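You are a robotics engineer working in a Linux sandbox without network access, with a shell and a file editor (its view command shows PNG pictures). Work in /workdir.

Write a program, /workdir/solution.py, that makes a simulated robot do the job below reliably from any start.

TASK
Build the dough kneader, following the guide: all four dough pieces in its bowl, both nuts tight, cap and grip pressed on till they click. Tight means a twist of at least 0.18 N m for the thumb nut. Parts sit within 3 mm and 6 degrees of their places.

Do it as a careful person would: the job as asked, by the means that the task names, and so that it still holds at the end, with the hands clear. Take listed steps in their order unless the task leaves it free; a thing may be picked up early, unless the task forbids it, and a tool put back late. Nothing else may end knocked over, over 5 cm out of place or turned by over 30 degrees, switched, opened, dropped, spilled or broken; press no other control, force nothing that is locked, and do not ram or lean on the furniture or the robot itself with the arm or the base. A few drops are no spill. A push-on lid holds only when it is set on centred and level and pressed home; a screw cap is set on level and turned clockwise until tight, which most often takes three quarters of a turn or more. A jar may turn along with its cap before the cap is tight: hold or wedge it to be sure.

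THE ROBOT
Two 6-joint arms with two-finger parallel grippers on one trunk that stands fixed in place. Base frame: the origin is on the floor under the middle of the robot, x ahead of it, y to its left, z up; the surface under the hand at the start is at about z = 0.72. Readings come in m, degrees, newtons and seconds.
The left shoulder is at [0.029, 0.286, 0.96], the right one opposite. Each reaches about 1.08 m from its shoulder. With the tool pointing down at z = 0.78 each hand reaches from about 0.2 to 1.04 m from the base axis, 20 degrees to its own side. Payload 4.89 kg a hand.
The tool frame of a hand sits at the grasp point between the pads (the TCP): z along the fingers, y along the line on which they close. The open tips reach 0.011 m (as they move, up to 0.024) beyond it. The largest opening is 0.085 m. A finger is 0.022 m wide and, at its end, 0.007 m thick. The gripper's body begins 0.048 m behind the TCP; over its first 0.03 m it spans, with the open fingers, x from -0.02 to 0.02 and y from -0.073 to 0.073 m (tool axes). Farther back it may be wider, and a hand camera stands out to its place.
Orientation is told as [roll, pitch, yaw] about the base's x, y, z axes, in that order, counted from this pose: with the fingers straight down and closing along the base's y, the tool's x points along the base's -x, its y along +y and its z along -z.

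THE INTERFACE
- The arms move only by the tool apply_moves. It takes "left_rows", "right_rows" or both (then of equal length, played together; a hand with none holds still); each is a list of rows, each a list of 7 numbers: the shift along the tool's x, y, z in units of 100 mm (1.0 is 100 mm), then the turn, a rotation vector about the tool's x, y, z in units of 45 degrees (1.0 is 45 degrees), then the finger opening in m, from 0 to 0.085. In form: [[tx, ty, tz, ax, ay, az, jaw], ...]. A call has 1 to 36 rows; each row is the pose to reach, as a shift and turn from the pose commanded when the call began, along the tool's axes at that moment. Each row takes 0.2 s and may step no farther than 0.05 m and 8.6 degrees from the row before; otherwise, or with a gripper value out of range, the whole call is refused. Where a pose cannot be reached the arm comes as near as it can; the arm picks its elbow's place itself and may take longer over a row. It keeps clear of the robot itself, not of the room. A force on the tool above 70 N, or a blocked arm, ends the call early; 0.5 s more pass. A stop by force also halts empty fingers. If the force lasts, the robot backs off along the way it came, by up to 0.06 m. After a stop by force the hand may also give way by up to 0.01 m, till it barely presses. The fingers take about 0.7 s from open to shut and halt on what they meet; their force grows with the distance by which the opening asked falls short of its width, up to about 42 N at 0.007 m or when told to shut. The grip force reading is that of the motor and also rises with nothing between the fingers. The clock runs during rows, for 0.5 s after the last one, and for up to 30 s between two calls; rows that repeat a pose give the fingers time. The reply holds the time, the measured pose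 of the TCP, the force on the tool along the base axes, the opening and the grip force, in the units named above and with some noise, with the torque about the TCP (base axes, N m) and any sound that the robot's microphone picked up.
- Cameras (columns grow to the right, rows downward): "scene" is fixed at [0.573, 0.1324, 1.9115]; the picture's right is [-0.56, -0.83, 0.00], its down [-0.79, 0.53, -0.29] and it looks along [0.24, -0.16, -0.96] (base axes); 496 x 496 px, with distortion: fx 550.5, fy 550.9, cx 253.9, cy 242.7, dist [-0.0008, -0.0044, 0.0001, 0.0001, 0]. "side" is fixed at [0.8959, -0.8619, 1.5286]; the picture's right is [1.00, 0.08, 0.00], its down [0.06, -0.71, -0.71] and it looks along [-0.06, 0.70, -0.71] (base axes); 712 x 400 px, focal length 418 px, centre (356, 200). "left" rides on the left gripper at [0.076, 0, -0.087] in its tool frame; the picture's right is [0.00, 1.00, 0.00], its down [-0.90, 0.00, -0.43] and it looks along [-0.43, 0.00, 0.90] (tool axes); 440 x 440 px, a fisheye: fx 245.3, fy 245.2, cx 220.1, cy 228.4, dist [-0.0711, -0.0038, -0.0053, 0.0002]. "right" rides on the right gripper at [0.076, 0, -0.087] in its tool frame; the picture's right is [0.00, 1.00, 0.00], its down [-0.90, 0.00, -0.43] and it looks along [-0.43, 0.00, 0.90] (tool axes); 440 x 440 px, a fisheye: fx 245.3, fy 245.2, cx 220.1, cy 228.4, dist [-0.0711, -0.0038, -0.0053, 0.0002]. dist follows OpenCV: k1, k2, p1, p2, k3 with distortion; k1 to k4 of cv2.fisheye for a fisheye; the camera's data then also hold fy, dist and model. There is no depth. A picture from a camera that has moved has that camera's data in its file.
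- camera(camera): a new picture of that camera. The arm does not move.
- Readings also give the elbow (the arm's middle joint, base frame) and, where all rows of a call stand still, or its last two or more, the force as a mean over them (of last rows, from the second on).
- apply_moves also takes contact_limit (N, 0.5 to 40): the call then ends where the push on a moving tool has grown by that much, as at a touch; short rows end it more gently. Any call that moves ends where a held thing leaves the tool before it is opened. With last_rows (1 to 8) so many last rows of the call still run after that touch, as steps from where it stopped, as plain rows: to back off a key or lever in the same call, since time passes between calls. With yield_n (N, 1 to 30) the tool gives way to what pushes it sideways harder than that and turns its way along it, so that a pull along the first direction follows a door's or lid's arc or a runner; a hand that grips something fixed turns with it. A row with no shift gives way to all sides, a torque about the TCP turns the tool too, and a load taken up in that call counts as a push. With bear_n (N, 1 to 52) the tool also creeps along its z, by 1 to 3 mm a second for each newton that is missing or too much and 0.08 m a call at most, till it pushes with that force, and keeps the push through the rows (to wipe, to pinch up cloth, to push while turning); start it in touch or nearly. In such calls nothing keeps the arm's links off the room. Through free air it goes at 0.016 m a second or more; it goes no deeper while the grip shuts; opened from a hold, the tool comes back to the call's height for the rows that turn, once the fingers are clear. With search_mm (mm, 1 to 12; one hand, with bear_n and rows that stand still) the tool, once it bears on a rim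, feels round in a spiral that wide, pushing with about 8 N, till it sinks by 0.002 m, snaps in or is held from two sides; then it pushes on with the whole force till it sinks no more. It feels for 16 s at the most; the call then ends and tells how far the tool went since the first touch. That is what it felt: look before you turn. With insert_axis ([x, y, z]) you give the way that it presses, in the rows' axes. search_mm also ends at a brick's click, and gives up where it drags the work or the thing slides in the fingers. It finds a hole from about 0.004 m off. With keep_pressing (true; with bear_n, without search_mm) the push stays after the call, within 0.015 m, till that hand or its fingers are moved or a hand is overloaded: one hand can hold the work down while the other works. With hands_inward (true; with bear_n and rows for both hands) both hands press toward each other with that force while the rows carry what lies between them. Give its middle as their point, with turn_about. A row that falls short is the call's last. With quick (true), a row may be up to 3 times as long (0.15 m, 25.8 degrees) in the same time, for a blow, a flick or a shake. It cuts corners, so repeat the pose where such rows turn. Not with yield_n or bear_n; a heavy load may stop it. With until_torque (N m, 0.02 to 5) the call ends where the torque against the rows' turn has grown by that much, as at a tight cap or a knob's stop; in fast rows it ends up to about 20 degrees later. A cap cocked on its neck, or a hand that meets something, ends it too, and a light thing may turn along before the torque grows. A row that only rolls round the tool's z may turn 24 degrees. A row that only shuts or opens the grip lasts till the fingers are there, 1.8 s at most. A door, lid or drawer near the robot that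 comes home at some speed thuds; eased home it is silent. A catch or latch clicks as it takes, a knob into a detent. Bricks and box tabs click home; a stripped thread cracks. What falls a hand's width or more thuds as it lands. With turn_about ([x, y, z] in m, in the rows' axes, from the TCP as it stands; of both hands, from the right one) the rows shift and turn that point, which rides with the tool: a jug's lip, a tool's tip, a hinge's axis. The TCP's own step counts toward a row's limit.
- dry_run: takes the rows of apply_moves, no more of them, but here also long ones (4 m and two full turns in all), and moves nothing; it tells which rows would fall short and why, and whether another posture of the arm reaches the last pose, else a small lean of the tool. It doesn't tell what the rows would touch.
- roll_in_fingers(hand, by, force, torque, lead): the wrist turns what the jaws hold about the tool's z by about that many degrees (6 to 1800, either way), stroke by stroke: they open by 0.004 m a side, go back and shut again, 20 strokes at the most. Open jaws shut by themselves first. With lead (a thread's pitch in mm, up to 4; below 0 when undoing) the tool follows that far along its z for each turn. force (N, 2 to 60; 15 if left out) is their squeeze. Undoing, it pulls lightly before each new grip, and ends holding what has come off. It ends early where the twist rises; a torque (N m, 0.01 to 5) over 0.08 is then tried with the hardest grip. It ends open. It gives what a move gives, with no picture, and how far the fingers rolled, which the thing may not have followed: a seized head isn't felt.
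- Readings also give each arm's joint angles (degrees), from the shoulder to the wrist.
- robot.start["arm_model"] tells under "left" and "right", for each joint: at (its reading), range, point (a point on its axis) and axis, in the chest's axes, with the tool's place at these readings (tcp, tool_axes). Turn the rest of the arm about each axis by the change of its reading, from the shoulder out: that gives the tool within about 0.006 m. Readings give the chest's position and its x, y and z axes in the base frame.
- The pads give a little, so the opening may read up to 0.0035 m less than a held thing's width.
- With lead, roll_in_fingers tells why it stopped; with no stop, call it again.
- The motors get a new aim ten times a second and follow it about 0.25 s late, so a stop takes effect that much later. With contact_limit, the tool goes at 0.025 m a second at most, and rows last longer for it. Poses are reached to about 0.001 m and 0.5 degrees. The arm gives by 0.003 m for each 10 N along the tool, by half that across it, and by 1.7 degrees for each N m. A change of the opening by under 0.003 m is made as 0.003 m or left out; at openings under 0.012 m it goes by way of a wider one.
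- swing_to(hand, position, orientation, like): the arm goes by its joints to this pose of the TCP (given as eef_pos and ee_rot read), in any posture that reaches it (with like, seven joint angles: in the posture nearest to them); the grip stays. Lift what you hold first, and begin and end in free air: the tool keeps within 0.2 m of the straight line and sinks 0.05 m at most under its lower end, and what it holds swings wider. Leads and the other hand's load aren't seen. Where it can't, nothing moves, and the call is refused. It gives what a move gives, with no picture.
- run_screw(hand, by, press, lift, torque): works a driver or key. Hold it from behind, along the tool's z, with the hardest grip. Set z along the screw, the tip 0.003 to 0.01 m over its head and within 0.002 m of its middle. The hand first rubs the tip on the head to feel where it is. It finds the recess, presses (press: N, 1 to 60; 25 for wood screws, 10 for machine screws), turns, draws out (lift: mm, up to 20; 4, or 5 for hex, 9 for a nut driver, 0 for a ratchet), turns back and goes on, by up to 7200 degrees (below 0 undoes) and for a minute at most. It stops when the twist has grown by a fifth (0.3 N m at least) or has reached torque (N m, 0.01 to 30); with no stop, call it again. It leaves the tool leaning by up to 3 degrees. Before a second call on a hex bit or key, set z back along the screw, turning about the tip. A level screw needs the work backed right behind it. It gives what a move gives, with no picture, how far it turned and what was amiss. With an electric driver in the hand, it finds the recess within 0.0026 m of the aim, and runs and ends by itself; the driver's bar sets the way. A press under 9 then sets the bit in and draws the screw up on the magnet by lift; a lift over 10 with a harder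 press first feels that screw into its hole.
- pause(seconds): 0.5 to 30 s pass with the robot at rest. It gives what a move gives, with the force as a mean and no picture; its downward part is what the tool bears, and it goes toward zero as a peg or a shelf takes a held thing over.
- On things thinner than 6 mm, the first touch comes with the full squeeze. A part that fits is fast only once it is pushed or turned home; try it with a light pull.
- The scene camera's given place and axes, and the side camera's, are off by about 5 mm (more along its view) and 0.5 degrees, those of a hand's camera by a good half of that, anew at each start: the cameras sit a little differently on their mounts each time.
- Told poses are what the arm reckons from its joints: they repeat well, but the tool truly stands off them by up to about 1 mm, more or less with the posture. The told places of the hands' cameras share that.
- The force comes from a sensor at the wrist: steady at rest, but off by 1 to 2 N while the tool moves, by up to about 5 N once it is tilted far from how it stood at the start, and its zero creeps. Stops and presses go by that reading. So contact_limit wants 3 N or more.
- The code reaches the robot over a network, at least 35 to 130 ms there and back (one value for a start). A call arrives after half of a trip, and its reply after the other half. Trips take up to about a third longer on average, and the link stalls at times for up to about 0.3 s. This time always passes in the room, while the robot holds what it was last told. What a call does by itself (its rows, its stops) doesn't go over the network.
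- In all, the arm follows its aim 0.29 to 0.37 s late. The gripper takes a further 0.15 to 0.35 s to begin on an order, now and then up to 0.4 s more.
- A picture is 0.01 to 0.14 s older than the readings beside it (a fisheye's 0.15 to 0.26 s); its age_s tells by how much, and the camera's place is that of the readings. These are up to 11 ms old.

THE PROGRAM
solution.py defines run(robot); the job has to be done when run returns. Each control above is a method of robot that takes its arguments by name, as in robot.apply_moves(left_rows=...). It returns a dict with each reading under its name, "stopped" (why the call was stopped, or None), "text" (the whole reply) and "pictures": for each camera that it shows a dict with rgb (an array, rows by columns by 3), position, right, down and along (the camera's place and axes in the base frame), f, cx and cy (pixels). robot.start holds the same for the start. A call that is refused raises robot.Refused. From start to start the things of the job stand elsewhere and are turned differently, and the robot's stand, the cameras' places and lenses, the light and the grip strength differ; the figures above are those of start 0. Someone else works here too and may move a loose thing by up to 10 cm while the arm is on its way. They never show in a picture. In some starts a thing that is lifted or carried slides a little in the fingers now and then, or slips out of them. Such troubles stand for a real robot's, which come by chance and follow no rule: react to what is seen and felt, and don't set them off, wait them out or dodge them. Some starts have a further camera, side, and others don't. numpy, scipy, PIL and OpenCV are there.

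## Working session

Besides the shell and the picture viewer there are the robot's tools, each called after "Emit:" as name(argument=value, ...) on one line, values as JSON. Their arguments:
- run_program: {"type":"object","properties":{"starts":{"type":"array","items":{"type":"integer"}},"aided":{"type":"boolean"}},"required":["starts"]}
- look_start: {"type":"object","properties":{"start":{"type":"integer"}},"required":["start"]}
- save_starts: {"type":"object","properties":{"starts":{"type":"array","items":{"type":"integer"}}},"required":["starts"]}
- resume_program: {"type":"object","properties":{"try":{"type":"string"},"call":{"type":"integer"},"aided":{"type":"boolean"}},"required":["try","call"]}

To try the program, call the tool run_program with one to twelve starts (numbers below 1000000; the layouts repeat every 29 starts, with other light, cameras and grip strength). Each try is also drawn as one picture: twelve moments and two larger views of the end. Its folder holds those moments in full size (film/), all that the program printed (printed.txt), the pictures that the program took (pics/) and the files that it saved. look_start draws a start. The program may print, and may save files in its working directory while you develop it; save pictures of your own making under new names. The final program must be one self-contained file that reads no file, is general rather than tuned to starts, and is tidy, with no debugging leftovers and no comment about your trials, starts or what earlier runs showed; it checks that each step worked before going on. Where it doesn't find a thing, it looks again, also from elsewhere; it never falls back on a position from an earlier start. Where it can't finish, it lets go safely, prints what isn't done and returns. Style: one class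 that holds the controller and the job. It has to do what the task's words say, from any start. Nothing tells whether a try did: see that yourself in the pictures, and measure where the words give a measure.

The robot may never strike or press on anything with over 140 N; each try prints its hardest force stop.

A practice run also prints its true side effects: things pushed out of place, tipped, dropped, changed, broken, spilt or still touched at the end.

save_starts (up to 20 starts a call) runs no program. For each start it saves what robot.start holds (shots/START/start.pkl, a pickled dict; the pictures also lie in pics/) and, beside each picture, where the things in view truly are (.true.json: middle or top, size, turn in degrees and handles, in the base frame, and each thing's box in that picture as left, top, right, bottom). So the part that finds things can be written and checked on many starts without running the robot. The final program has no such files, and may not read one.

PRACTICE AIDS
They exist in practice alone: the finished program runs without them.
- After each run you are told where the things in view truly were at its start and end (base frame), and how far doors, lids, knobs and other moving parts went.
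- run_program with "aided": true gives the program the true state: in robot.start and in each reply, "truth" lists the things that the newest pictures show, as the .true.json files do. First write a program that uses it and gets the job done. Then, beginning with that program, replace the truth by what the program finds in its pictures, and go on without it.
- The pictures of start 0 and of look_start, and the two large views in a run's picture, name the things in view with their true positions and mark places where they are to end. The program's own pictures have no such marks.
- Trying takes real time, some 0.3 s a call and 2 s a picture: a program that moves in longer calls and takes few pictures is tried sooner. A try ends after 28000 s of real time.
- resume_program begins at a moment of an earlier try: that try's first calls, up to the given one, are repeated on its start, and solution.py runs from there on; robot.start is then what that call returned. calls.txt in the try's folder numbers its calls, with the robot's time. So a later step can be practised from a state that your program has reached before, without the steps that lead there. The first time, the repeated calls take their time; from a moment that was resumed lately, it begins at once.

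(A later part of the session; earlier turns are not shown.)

```bash
cd /workdir && ls && wc -l src/*.py && cat src/a_geom.py
```

```text
dev
pics
runs
shots
solution.py
src
start0
tools
v
  273 src/a_geom.py
  221 src/b_vis.py
   63 src/c_map.py
  139 src/d_find.py
  214 src/e_ctl.py
  910 total
"""Builds the dough kneader, following its guide.

The parts are found by fitting their outlines to pictures of the hand cameras. Grasps and paths are
planned against a height map of what was found, and each step is checked by touch and by sight.
Lengths are in metres and angles in degrees, except that shapes are written in millimetres.
"""
import itertools
from types import SimpleNamespace

import cv2
import numpy as np
from scipy.spatial.transform import Rotation

MM = 0.001
X, Y, Z = np.eye(3)
HANDS = ("right", "left")
TABLE_HEIGHT = 0.72
BOARD_SIZE = np.array([0.33, 0.88, 0.009])


# ---------------------------------------------------------------- poses (4 x 4 matrices)

def frame(position=(0, 0, 0), axes=np.eye(3)):
    pose = np.eye(4)
    pose[:3, :3], pose[:3, 3] = axes, position
    return pose


def shift(x, y, z):
    return frame((x, y, z))


def turn(axis, degrees):
    return frame(axes=cv2.Rodrigues(np.radians(degrees) * np.asarray(axis, float))[0])


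def inverse(pose):
    return frame(-pose[:3, :3].T @ pose[:3, 3], pose[:3, :3].T)


def carry(pose, points):
    return points @ pose[:3, :3].T + pose[:3, 3]


def rotation_vector(pose):
    return Rotation.from_matrix(pose[:3, :3]).as_rotvec(degrees=True)


def unit(vectors):
    return vectors / (np.linalg.norm(vectors, axis=-1, keepdims=True) + 1e-12)


def angle_between(a, b):
    return np.degrees(np.arccos(np.clip(unit(a) @ unit(b), -1, 1)))


def heading(vector):
    return np.degrees(np.arctan2(vector[1], vector[0]))


def lean(pose):
    return angle_between(pose[:3, 2], Z)


def aligned(pose, axis):
    """The pose, turned the shortest way about its origin so that its z lies along the axis."""
    normal = np.cross(pose[:3, 2], axis)
    swing = turn(unit(normal), angle_between(pose[:3, 2], axis))
    return frame(pose[:3, 3], (swing @ pose)[:3, :3])


def lattice(*ranges):
    return np.stack(np.meshgrid(*ranges, indexing="ij"), -1)


# ---------------------------------------------------------------- shapes

def lathe(*levels, x=0, hole=False):
    """A round solid, from levels of (height, radius)."""
    rows = [(z, x, r, r) for z, r in levels]
    return SimpleNamespace(levels=np.array(rows) * MM, round=True, hole=hole)


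def block(*levels, hole=False):
    """A square solid, from levels of (height, first x, last x, half width)."""
    rows = [(z, (a + b) / 2, abs(b - a) / 2, half) for z, a, b, half in levels]
    return SimpleNamespace(levels=np.array(rows) * MM, round=False, hole=hole)


def inside(solids, points):
    result = np.zeros(points.shape[:-1], bool)
    for solid in solids:
        heights = solid.levels[:, 0]
        margin = 0.05 * MM if solid.hole else -0.05 * MM
        within = (points[..., 2] > heights[0] - margin) & (points[..., 2] < heights[-1] + margin)
        x, y, z = points[within].T
        middle, half_x, half_y = (np.interp(z, heights, column) for column in solid.levels.T[1:])
        if solid.round:
            within[within] = np.hypot(x - middle, y) < half_x + margin
        else:
            within[within] = (abs(x - middle) < half_x + margin) & (abs(y) < half_y + margin)
        result = result & ~within if solid.hole else result | within
    return result


def mesh_edges(solid, step):
    """The edges of a solid's mesh: their two ends and the normals of the two faces that meet."""
    z, middle, half_x, half_y = solid.levels.T[..., None]
    if solid.round:
        sides = int(np.clip(2 * np.pi * half_x.max() / step, 28, 120))
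        angles = np.arange(sides) * 2 * np.pi / sides
        across, along = np.cos(angles), np.sin(angles)
    else:
        across, along = np.array([[1, -1, -1, 1], [1, 1, -1, -1]])
    corner = np.stack([middle + half_x * across, half_y * along, z + 0 * across], -1)
    following = np.roll(corner, -1, 1)
    side = following - corner
    faces = unit(np.cross(side[:-1] + side[1:], np.diff(corner, axis=0)))
    lid = np.broadcast_to(Z, faces[:1].shape)
    closed = np.concatenate([-lid, faces, lid])
    rings = np.stack([corner, following, closed[:-1], closed[1:]], -2)
    ribs = np.stack([corner[:-1], corner[1:], np.roll(faces, 1, 1), faces], -2)
    return np.concatenate([rings, ribs]).reshape(-1, 4, 3)


def shape(*solids, step=2 * MM):
    """Solids (a hole cuts those before it), with samples of their edges and of their surface."""
    edges = np.concatenate([mesh_edges(solid, step) for solid in solids])
    lengths = np.linalg.norm(edges[:, 1] - edges[:, 0], axis=1)
    counts = np.ceil(lengths / step).astype(int)
    start, end, first, second = np.repeat(edges, counts, 0).transpose(1, 0, 2)
    part = np.concatenate([(np.arange(n) + 0.5) / n for n in counts])[:, None]
    points = start + part * (end - start)
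    around = inside(solids, points[:, None] + 0.3 * MM * lattice(*[(-1, 1)] * 3).reshape(-1, 3))
    real = around.any(1) & ~around.all(1)
    low, high = points[real].min(0), points[real].max(0)
    grid = lattice(*(np.arange(a + step / 4, b, step) for a, b in zip(low, high)))
    full = np.pad(inside(solids, grid), 1)
    core = np.all([np.roll(full, way, axis) for way in (-1, 1) for axis in range(3)], 0)
    cloud = np.concatenate([points[real], grid[(full & ~core)[1:-1, 1:-1, 1:-1]]])
    return SimpleNamespace(
        solids=solids, points=points[real], spans=((end - start) / np.repeat(counts, counts)[:, None])[real],
        first=first[real], second=second[real], sharp=(np.sum(first * second, 1) < 0.7)[real],
        cloud=cloud, centre=(low + high) / 2, radius=np.linalg.norm(high - low) / 2)


def blade(side):
    return block((2.5, 12 * side, 52.6 * side, 2.3), (17.2, 12 * side, 55.3 * side, 2.3),
                 (39.7, 47.6 * side, 59.4 * side, 2.3))


POST_X = 106
CRANK_PIN_X = 61.5
SHAPES = {
    "board": shape(block((0, -165, 165, 440), (9, -165, 165, 440)), step=8 * MM),
    "base": shape(
        block((2, -125, 125, 80), (17.7, -125, 125, 80)),
        lathe((17.7, 70), (26, 70)), lathe((20, 65.5), (26, 65.5), hole=True),
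        *[lathe((17.7, 9), (114, 9), (114, 3.6), (138, 3.6), x=x) for x in (-POST_X, POST_X)], step=3 * MM),
    "bowl": shape(
        lathe((0, 62), (80, 84)), lathe((4.5, 59.5), (80, 81.5), hole=True),
        lathe((4.5, 3.5), (19.5, 3.5)), step=3 * MM),
    "paddle": shape(
        lathe((0, 16), (18, 12.8), (18, 7.1), (112.6, 7.1)), blade(1), blade(-1),
        block((112.6, -4.4, 4.4, 4.4), (127.7, -4.4, 4.4, 4.4)), lathe((127.7, 2.1), (136, 2.1))),
    "dough": shape(lathe(*[(16 - 16 * np.cos(a), 19.5 * np.sin(a)) for a in np.radians(np.arange(10, 171, 16))])),
    "bar": shape(
        block((0, -122, 122, 20), (12, -122, 122, 20)), lathe((0, 11.7), (12, 11.7), hole=True),
        *[lathe((0, 4.6), (12, 4.6), x=x, hole=True) for x in (-POST_X, POST_X)], step=3 * MM),
    "nut": shape(lathe((0, 8.9), (5, 8.9), (5, 13.9), (18, 13.9)), lathe((0, 3.8), (18, 3.8), hole=True)),
    "bush": shape(lathe((0, 10.9), (11, 10.9), (11, 17), (21, 17)), lathe((0, 8.7), (21, 7.3), hole=True)),
    "crank": shape(
        block((0, -13, 75.7, 13), (14.7, -13, 75.7, 13)), block((0, -5, 5, 5), (14.7, -5, 5, 5), hole=True),
        lathe((14.7, 3.4), (35.5, 3.4), x=CRANK_PIN_X)),
    "cap": shape(
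        lathe((0, 11), (11.5, 11), (13, 9.6), (14.3, 6), (15, 1)), lathe((0, 3.5), (9, 2.5), hole=True), step=1.5 * MM),
    "grip": shape(
        lathe((0, 11), (35.8, 13.4), (39.5, 12.2), (43, 7.7)), lathe((0, 5.4), (22, 3.6), hole=True)),
}


# ---------------------------------------------------------------- the robot's build

UPPER_ARM, FOREARM, WRIST_OFFSET, WRIST_LINK, TOOL_LENGTH = 0.425, 0.392, 0.134, 0.1, 0.242
JOINT_LIMITS = np.array([[-160, -90, 9, -60, 15, -170], [160, 108, 155, 268, 165, 170]])
CAMERA_PLACE = np.array([0.076, 0, -0.087])
CAMERA_PITCH = 25.5
TOOL_DOWN = turn(Y, 180)


def arm_side(hand):
    """+1 for the right arm and -1 for the left, and where its first two joint axes cross."""
    side = 1 if hand == "right" else -1
    return side, np.array([0.06, -0.42 * side, 0.96])


def arm_pose(hand, joints):
    """The tool's pose, and the elbow and the wrist's joints, at these joint angles."""
    side, shoulder = arm_side(hand)
    pan, lift, bend, wrist, swing, roll = np.radians(joints)
    out = np.array([np.cos(pan), side * np.sin(pan), 0])
    across = side * np.array([-out[1], out[0], 0])
    elbow = shoulder + UPPER_ARM * (np.sin(lift) * out + np.cos(lift) * Z)
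    first = elbow + FOREARM * (np.sin(lift + bend) * out + np.cos(lift + bend) * Z)
    pitch = lift + bend - wrist
    link = np.cos(pitch) * out - np.sin(pitch) * Z
    second = first + WRIST_OFFSET * across
    third = second + WRIST_LINK * link
    z = np.cos(swing) * across - np.sin(swing) * (np.cos(pitch) * Z + np.sin(pitch) * out)
    x = -np.cos(roll) * link - side * np.sin(roll) * np.cross(z, link)
    tool = frame(third + TOOL_LENGTH * z, np.stack([x, np.cross(z, x), z], 1))
    return tool, np.array([elbow, first, second, third])


def arm_joints(hand, tool):
    """The joint angles for a tool pose, elbow up, or None where it is out of reach."""
    side, shoulder = arm_side(hand)
    x, z = tool[:3, 0], tool[:3, 2]
    third = tool[:3, 3] - TOOL_LENGTH * z - shoulder
    radius = np.hypot(third[0], third[1])
    if radius < 0.25:
        return None
    pan = np.arctan2(third[1], third[0]) - side * np.arcsin(WRIST_OFFSET / radius)
    out = np.array([np.cos(pan), np.sin(pan), 0])
    pitch = np.arctan2(-z @ out, -z[2])
    link = np.cos(pitch) * out - np.sin(pitch) * Z
    first = third - WRIST_LINK * link
    ahead, above = first @ out, first[2]
    cosine = (ahead ** 2 + above ** 2 - UPPER_ARM ** 2 - FOREARM ** 2) / (2 * UPPER_ARM * FOREARM)
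    if abs(cosine) > 1:
        return None
    bend = np.arccos(cosine)
    lift = np.arctan2(ahead, above) - np.arctan2(FOREARM * np.sin(bend), UPPER_ARM + FOREARM * cosine)
    swing = np.arccos(np.clip(side * (z[1] * out[0] - z[0] * out[1]), -1, 1))
    roll = side * np.arctan2(link @ tool[:3, 1], -link @ x)
    return np.degrees([side * pan, lift, bend, lift + bend - pitch, swing, roll])


def within_limits(joints):
    return joints is not None and bool(np.all((joints >= JOINT_LIMITS[0]) & (joints <= JOINT_LIMITS[1])))


def fingertip(opening):
    """How far the fingertips reach beyond the TCP."""
    return np.interp(opening, [0, 0.03, 0.05, 0.07, 0.085], [0.0241, 0.0237, 0.021, 0.0165, 0.0111])


def finger_pieces(opening):
    """The pad and the linkage of each finger, as convex pieces: corners in the tool's frame."""
    inner, tip = opening / 2 / MM, fingertip(opening) / MM
    knee_y, knee_z = np.interp(opening, [0, 0.085], [64, 73]), np.interp(opening, [0, 0.085], [-56, -84])
    outlines = [
        (11, [(inner, tip), (inner + 8, tip), (inner + 13, tip - 38), (inner, tip - 38)]),
        (19, [(inner + 6, tip - 33), (inner + 31, tip - 38), (knee_y, knee_z), (12, -80)])]
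    return [np.array([(x, side * y, z) for x in (-half, half) for y, z in outline]) * MM
            for side in (-1, 1) for half, outline in outlines]


def body_pieces():
    """The gripper's body, the box on its back and its camera, like finger_pieces."""
    boxes = [(-20, 20, 38, -100, -46), (-38, 38, 38, -200, -100), (-56, -30, 19, -118, -78), (30, 102, 15, -122, -79)]
    return [np.array([(x, y, z) for x in (x0, x1) for y, z in ((-half, z0), (half, z0), (half, z1), (-half, z1))]) * MM
            for x0, x1, half, z0, z1 in boxes]


def skin(piece, step):
    """Points on the faces of a six-sided piece."""
    corners = piece.reshape(2, 4, 3)[:, [0, 1, 3, 2]].reshape(2, 2, 2, 3)
    counts = [int(np.linalg.norm(np.diff(corners, axis=k), axis=-1).max() / step) + 2 for k in range(3)]
    parts = lattice(*(np.linspace(0, 1, n) for n in counts)).reshape(-1, 3)
    parts = parts[((parts == 0) | (parts == 1)).any(1)]
    weights = np.stack([1 - parts, parts], -1)
    return np.einsum("ni,nj,nk,ijkd->nd", *weights.transpose(1, 0, 2), corners)
```

```bash
cd /workdir && cat src/b_vis.py src/c_map.py
```

```text
# ---------------------------------------------------------------- pictures

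SIGHT_STEPS = np.array([0.5, 1, 2, 3.5, 5, 7, 10, 13, 17, 22, 28, 35, 44, 55, 68, 84, 104, 130]) * MM


def make_view(picture, tool=None, opening=None, mount=None):
    """A picture with its camera. A hand camera's told place is corrected by the shared `mount`."""
    told = frame(picture["position"], np.stack([picture[k] for k in ("right", "down", "along")], 1))
    rgb = np.asarray(picture["rgb"], np.uint8)
    view = SimpleNamespace(
        told=told, mount=np.eye(4) if mount is None else mount, tool=tool,
        image=cv2.GaussianBlur(rgb.astype(np.float32), (0, 0), 0.6),
        fisheye=picture.get("model") == "fisheye", dist=picture.get("dist", np.zeros(4)),
        focal=np.array([picture["f"], picture.get("fy", picture["f"])]),
        middle=np.array([picture["cx"], picture["cy"]]), usable=np.zeros(rgb.shape[:2], np.uint8))
    view.usable[3:-3, 3:-3] = 1
    if view.fisheye:
        pixels = lattice(np.arange(rgb.shape[0]), np.arange(rgb.shape[1]))[..., ::-1]
        view.usable[np.linalg.norm(pixels - view.middle, axis=-1) > 0.96 * picture["f"]] = 0
        gripper = np.concatenate([skin(piece, 1.5 * MM) for piece in finger_pieces(opening) + body_pieces()[:1]])
        columns, rows = project(view, carry(tool, gripper)).clip(0, len(rgb) - 1).astype(int).T
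        view.usable[rows, columns] = 0
        view.usable = cv2.erode(view.usable, np.ones((9, 9), np.uint8))
    return view


def camera_pose(view):
    return view.told @ view.mount


def project(view, points):
    camera = camera_pose(view)
    local = (points - camera[:3, 3]) @ camera[:3, :3]
    off_axis = np.hypot(local[..., 0], local[..., 1]) + 1e-12
    if view.fisheye:
        spread, terms = np.arctan2(off_axis, local[..., 2]), view.dist[:4]
    else:
        spread, terms = np.minimum(off_axis / np.maximum(local[..., 2], 1e-6), 2), view.dist[:2]
    bent = spread * np.polyval([*terms[::-1], 1], spread ** 2)
    return view.middle + view.focal * local[..., :2] * (bent / off_axis)[..., None]


def sample(image, pixels):
    return cv2.remap(image, pixels.astype(np.float32), None, cv2.INTER_LINEAR)


def in_picture(view, pixels):
    height, width = view.usable.shape
    columns, rows = np.moveaxis(np.rint(pixels).astype(int), -1, 0)
    return view.usable[rows.clip(0, height - 1), columns.clip(0, width - 1)] > 0


def hidden(thing, points, eye):
    """Which points the thing hides from the eye."""
    local, eye = carry(inverse(thing.pose), points), carry(inverse(thing.pose), eye)
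    ways = unit(eye - local)
    to_centre = thing.shape.centre - local
    ahead = np.sum(to_centre * ways, 1)
    passing = np.linalg.norm(to_centre - np.maximum(ahead, 0)[:, None] * ways, axis=1) < thing.shape.radius
    if passing.any():
        steps = SIGHT_STEPS[SIGHT_STEPS < ahead.max() + thing.shape.radius]
        rays = local[passing, None] + steps[:, None] * ways[passing, None]
        passing[passing] = inside(thing.shape.solids, rays).any(1)
    return passing


def outline(thing, eye, others=()):
    """Indices of the edge samples that show from the eye: sharp edges and silhouettes."""
    form = thing.shape
    ways = carry(inverse(thing.pose), eye) - form.points
    grazing = np.sum(ways * form.first, 1) * np.sum(ways * form.second, 1) < 0
    shown = np.flatnonzero(form.sharp | grazing)
    for cover in (thing, *others):
        if len(shown):
            shown = shown[~hidden(cover, carry(thing.pose, form.points[shown]), eye)]
    return shown


def find_edges(view, pixels, normals, width):
    """For each point, the offset along its normal to the likeliest edge, and that edge's support (0 to 1)."""
    offsets = np.arange(-int(2.5 * width + 2), int(2.5 * width + 2) + 0.1, 0.5)
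    line = pixels[:, None] + offsets[:, None] * normals[:, None]
    aside = (normals[:, ::-1] * [1, -1])[:, None]
    before, middle, after = (sample(view.image, line + k * aside) for k in (-1, 0, 1))
    profile = (before + middle + after) / 3
    across = np.linalg.norm(profile[:, 2:] - profile[:, :-2], axis=2)
    along = np.linalg.norm(after - before, axis=2)[:, 2:-2] / 2
    slope = across[:, 1:-1]
    contrast = np.maximum(slope - along - 1, 0) / (profile[:, 2:-2].mean(2) + 40)
    peak = (slope >= across[:, :-2]) & (slope > across[:, 2:])
    rise, bend = across[:, :-2] - across[:, 2:], across[:, :-2] - 2 * slope + across[:, 2:]
    places = offsets[2:-2] + 0.25 * np.clip(rise / np.minimum(bend, -1e-6), -1, 1)
    support = peak * contrast / (contrast + 0.06) * np.exp(-0.5 * (places / width) ** 2)
    best = np.arange(len(pixels)), support.argmax(1)
    return places[best], support[best]


def edge_terms(thing, view, shown, width):
    """How the thing's edges lie against the picture's, and how that changes as they move."""
    points = carry(thing.pose, thing.shape.points[shown])
    pixels = project(view, points + 1e-4 * np.eye(4, 3, -1)[:, None])
    seen = in_picture(view, pixels[0])
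    if seen.sum() < 5:
        return None
    slopes = (pixels[1:] - pixels[0])[:, seen] / 1e-4
    spans = np.einsum("nk,knd->nd", thing.shape.spans[shown][seen] @ thing.pose[:3, :3].T, slopes)
    normals = unit(spans)[:, ::-1] * [1, -1]
    offsets, support = find_edges(view, pixels[0, seen], normals, width)
    return SimpleNamespace(
        points=points[seen], slopes=np.einsum("nd,knd->nk", normals, slopes), offsets=offsets,
        support=support, lengths=np.minimum(np.linalg.norm(spans, axis=1), 4))


def twist_slopes(terms, pivot):
    """The edges' change with a shift and with a turn about the pivot."""
    return np.hstack([terms.slopes, np.cross(terms.points - pivot, terms.slopes)])


def twisted(pose, twist, pivot):
    return frame(pivot + twist[:3]) @ turn(twist[3:], np.degrees(1)) @ frame(-pivot) @ pose


def centre(thing):
    return carry(thing.pose, thing.shape.centre)


def in_sight(thing, view):
    return in_picture(view, project(view, carry(thing.pose, thing.shape.points[::20]))).mean() > 0.2


def make_thing(kind, pose):
    return SimpleNamespace(kind=kind, shape=SHAPES[kind], pose=pose, score=0.0, match=0.0)


def fit(thing, views, widths=(6, 3, 1.5, 1), others=(), freedom=np.eye(6), give=(0.01, 0.3)):
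    """Moves the thing till its edges lie on those of the pictures, and rates the match.

    `freedom` holds, as columns, the twists that it may make; `give` is the shift (m) and the turn
    (radians) that are plausible from where it starts.
    """
    stiffness = np.diag(np.repeat(give, 3) ** -2.0) * 20
    moved = np.zeros(6)
    for width in widths:
        shown = [outline(thing, camera_pose(view)[:3, 3], others) for view in views]
        for _ in range(2):
            pivot, normal, pull = centre(thing), stiffness.copy(), -stiffness @ moved
            found = [edge_terms(thing, view, indices, width) for view, indices in zip(views, shown)]
            found = [terms for terms in found if terms]
            for terms in found:
                slopes = twist_slopes(terms, pivot)
                weighted = slopes.T * terms.support ** 2 * terms.lengths / width
                normal += weighted @ slopes
                pull += weighted @ terms.offsets
            twist = freedom @ np.linalg.solve(freedom.T @ normal @ freedom, freedom.T @ pull)
            thing.pose = twisted(thing.pose, twist, pivot)
            moved += twist
    length = sum(terms.lengths.sum() for terms in found)
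    thing.match = sum(terms.support @ terms.lengths for terms in found) / max(length, 20)
    thing.score = (thing.match - 0.25) * length
    return thing


def calibrate(board, parts, views, widths):
    """Fits the board, which lies level on the table, the parts and the hand cameras' mounts together."""
    things = [board, *parts]
    mounts = list({id(view.mount): view.mount for view in views}.values())
    stiffness = np.tile(np.repeat([0.003, 0.03], 3) ** -2.0, (len(things) + len(mounts), 1))
    stiffness[0, 2:5] = 1e14
    stiffness[len(things):] = 20 * np.repeat([0.003, 0.005], 3) ** -2.0
    for width in widths:
        pairs = [(k, view, outline(thing, camera_pose(view)[:3, 3], [part for part in parts if part is not thing]))
                 for k, thing in enumerate(things) for view in views if in_sight(thing, view)]
        for _ in range(2):
            strain = np.zeros_like(stiffness)
            strain[len(things):] = [(*mount[:3, 3], *np.radians(rotation_vector(mount))) for mount in mounts]
            normal, pull = np.diag(stiffness.ravel()), -(stiffness * strain).ravel()
            pivots = [centre(thing) for thing in things]
            for k, view, shown in pairs:
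                terms = edge_terms(things[k], view, shown, width)
                if terms:
                    camera = camera_pose(view)
                    own = -twist_slopes(terms, camera[:3, 3]) @ np.kron(np.eye(2), camera[:3, :3])
                    slopes = np.hstack([twist_slopes(terms, pivots[k]), own])
                    m = len(things) + [mount is view.mount for mount in mounts].index(True)
                    slots = np.r_[6 * k:6 * k + 6, 6 * m:6 * m + 6]
                    weighted = slopes.T * terms.support ** 2 * terms.lengths / width
                    normal[np.ix_(slots, slots)] += weighted @ slopes
                    pull[slots] += weighted @ terms.offsets
            twists = np.linalg.solve(normal, pull).reshape(-1, 6)
            for thing, twist, pivot in zip(things, twists, pivots):
                thing.pose = twisted(thing.pose, twist, pivot)
            for mount, twist in zip(mounts, twists[len(things):]):
                mount[:] = mount @ twisted(np.eye(4), twist, np.zeros(3))


def find_board(views):
    """The work board: a grey rectangle in a surround of wood. Its x points away from the robot."""
    cell = 0.01
    reach = np.arange(-1.3, 1.3, cell)
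    points = lattice(reach, reach, [TABLE_HEIGHT])[:, :, 0]
    total, count = np.zeros((2, len(reach), len(reach)), np.float32)
    for view in views:
        pixels = project(view, points)
        colour, seen = sample(cv2.blur(view.image, (3, 3)), pixels) + 5, in_picture(view, pixels)
        total += seen * np.clip((np.log(colour[..., 0] / colour[..., 2]) - 0.4) / 0.2, -1, 1)
        count += seen
    wooden = total / np.maximum(count, 1)
    depth, length = np.rint(BOARD_SIZE[:2] / cell).astype(int)
    ahead = (points[..., 0] > 0.4) & (points[..., 0] < 1.1) & (abs(points[..., 1]) < 0.5)
    choices = []
    for yaw in np.arange(-90, 90, 1.5):
        spun = carry(turn(Z, yaw), points)
        turned = sample(wooden, (spun[..., 1::-1] - reach[0]) / cell)
        core, inner, outer = (cv2.boxFilter(turned, -1, (length + k, depth + k), normalize=False) for k in (-8, 0, 8))
        score = np.where(ahead, (outer - inner) - (inner - core) - 0.2 * core, -np.inf)
        place = np.unravel_index(score.argmax(), score.shape)
        choices.append((score[place], frame(spun[place]) @ turn(Z, yaw)))
    board = make_thing("board", max(choices, key=lambda choice: choice[0])[1])
    return fit(board, views, (5, 3, 2), freedom=np.eye(6)[:, [0, 1, 5]])


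# ---------------------------------------------------------------- the height map

CELL = 2 * MM
MAP_CORNER = np.array([-0.42, -0.76])
MAP_CELLS = (400, 760)
GUIDE_HALF_WIDTH, GUIDE_SLOPE, GUIDE_HEIGHT = 0.235, 1.7, 0.28


def map_points():
    return lattice(*(corner + CELL * np.arange(n) for corner, n in zip(MAP_CORNER, MAP_CELLS)))


def map_cells(local):
    cells = np.rint((local[..., :2] - MAP_CORNER) / CELL).astype(int)
    return cells[..., 0].clip(0, MAP_CELLS[0] - 1), cells[..., 1].clip(0, MAP_CELLS[1] - 1)


def ground_heights(with_guide=True):
    """The table, the board, and room for the guide that leans behind it, in the board's frame."""
    x, y = np.moveaxis(map_points(), -1, 0)
    heights = BOARD_SIZE[2] * ((abs(x) < BOARD_SIZE[0] / 2) & (abs(y) < BOARD_SIZE[1] / 2))
    guide = np.clip((x - BOARD_SIZE[0] / 2) * GUIDE_SLOPE, 0, GUIDE_HEIGHT) * (abs(y) < GUIDE_HALF_WIDTH)
    return np.maximum(heights, guide * with_guide).astype(np.float32)


def widened(heights, margin):
    size = 2 * round(margin / CELL) + 1
    return cv2.dilate(heights, cv2.getStructuringElement(cv2.MORPH_ELLIPSE, (size, size)))


def make_relief(board, ground, things):
    """Heights of all that stands about, widened a little for close work and more for travel."""
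    heights = ground.copy()
    to_board = inverse(board.pose)
    for thing in things:
        local = carry(to_board @ thing.pose, thing.shape.cloud)
        np.maximum.at(heights, map_cells(local), local[:, 2].astype(np.float32))
    return SimpleNamespace(
        to_board=to_board, exact=heights, near=widened(heights, 4 * MM), far=widened(heights, 22 * MM) + 12 * MM)


def headroom(relief, heights, points):
    local = carry(relief.to_board, points)
    return np.min(local[..., 2] - heights[map_cells(local)])


BODY_POINTS = np.concatenate([skin(piece, 10 * MM) for piece in body_pieces()])
ARM_SHELL = np.array([(0, 0, -52)] + [(35 * np.cos(a), 35 * np.sin(a), -38) for a in np.arange(6) * np.pi / 3]) * MM


def hand_points(*openings):
    """Points on the gripper at these openings, in the tool's frame."""
    return np.concatenate([skin(piece, 6 * MM) for opening in openings for piece in finger_pieces(opening)] + [BODY_POINTS])


def arm_clearance(hand, joints, points, relief, heights):
    """The least height of the arm, and of these points of its tool, over the relief."""
    tool, links = arm_pose(hand, joints)
    links = np.vstack([links, carry(tool, -0.2 * Z)])
    axis = np.linspace(links[:-1], links[1:], 7).reshape(-1, 1, 3)
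    return min(headroom(relief, heights, carry(tool, points)), headroom(relief, relief.far, axis + ARM_SHELL))
```

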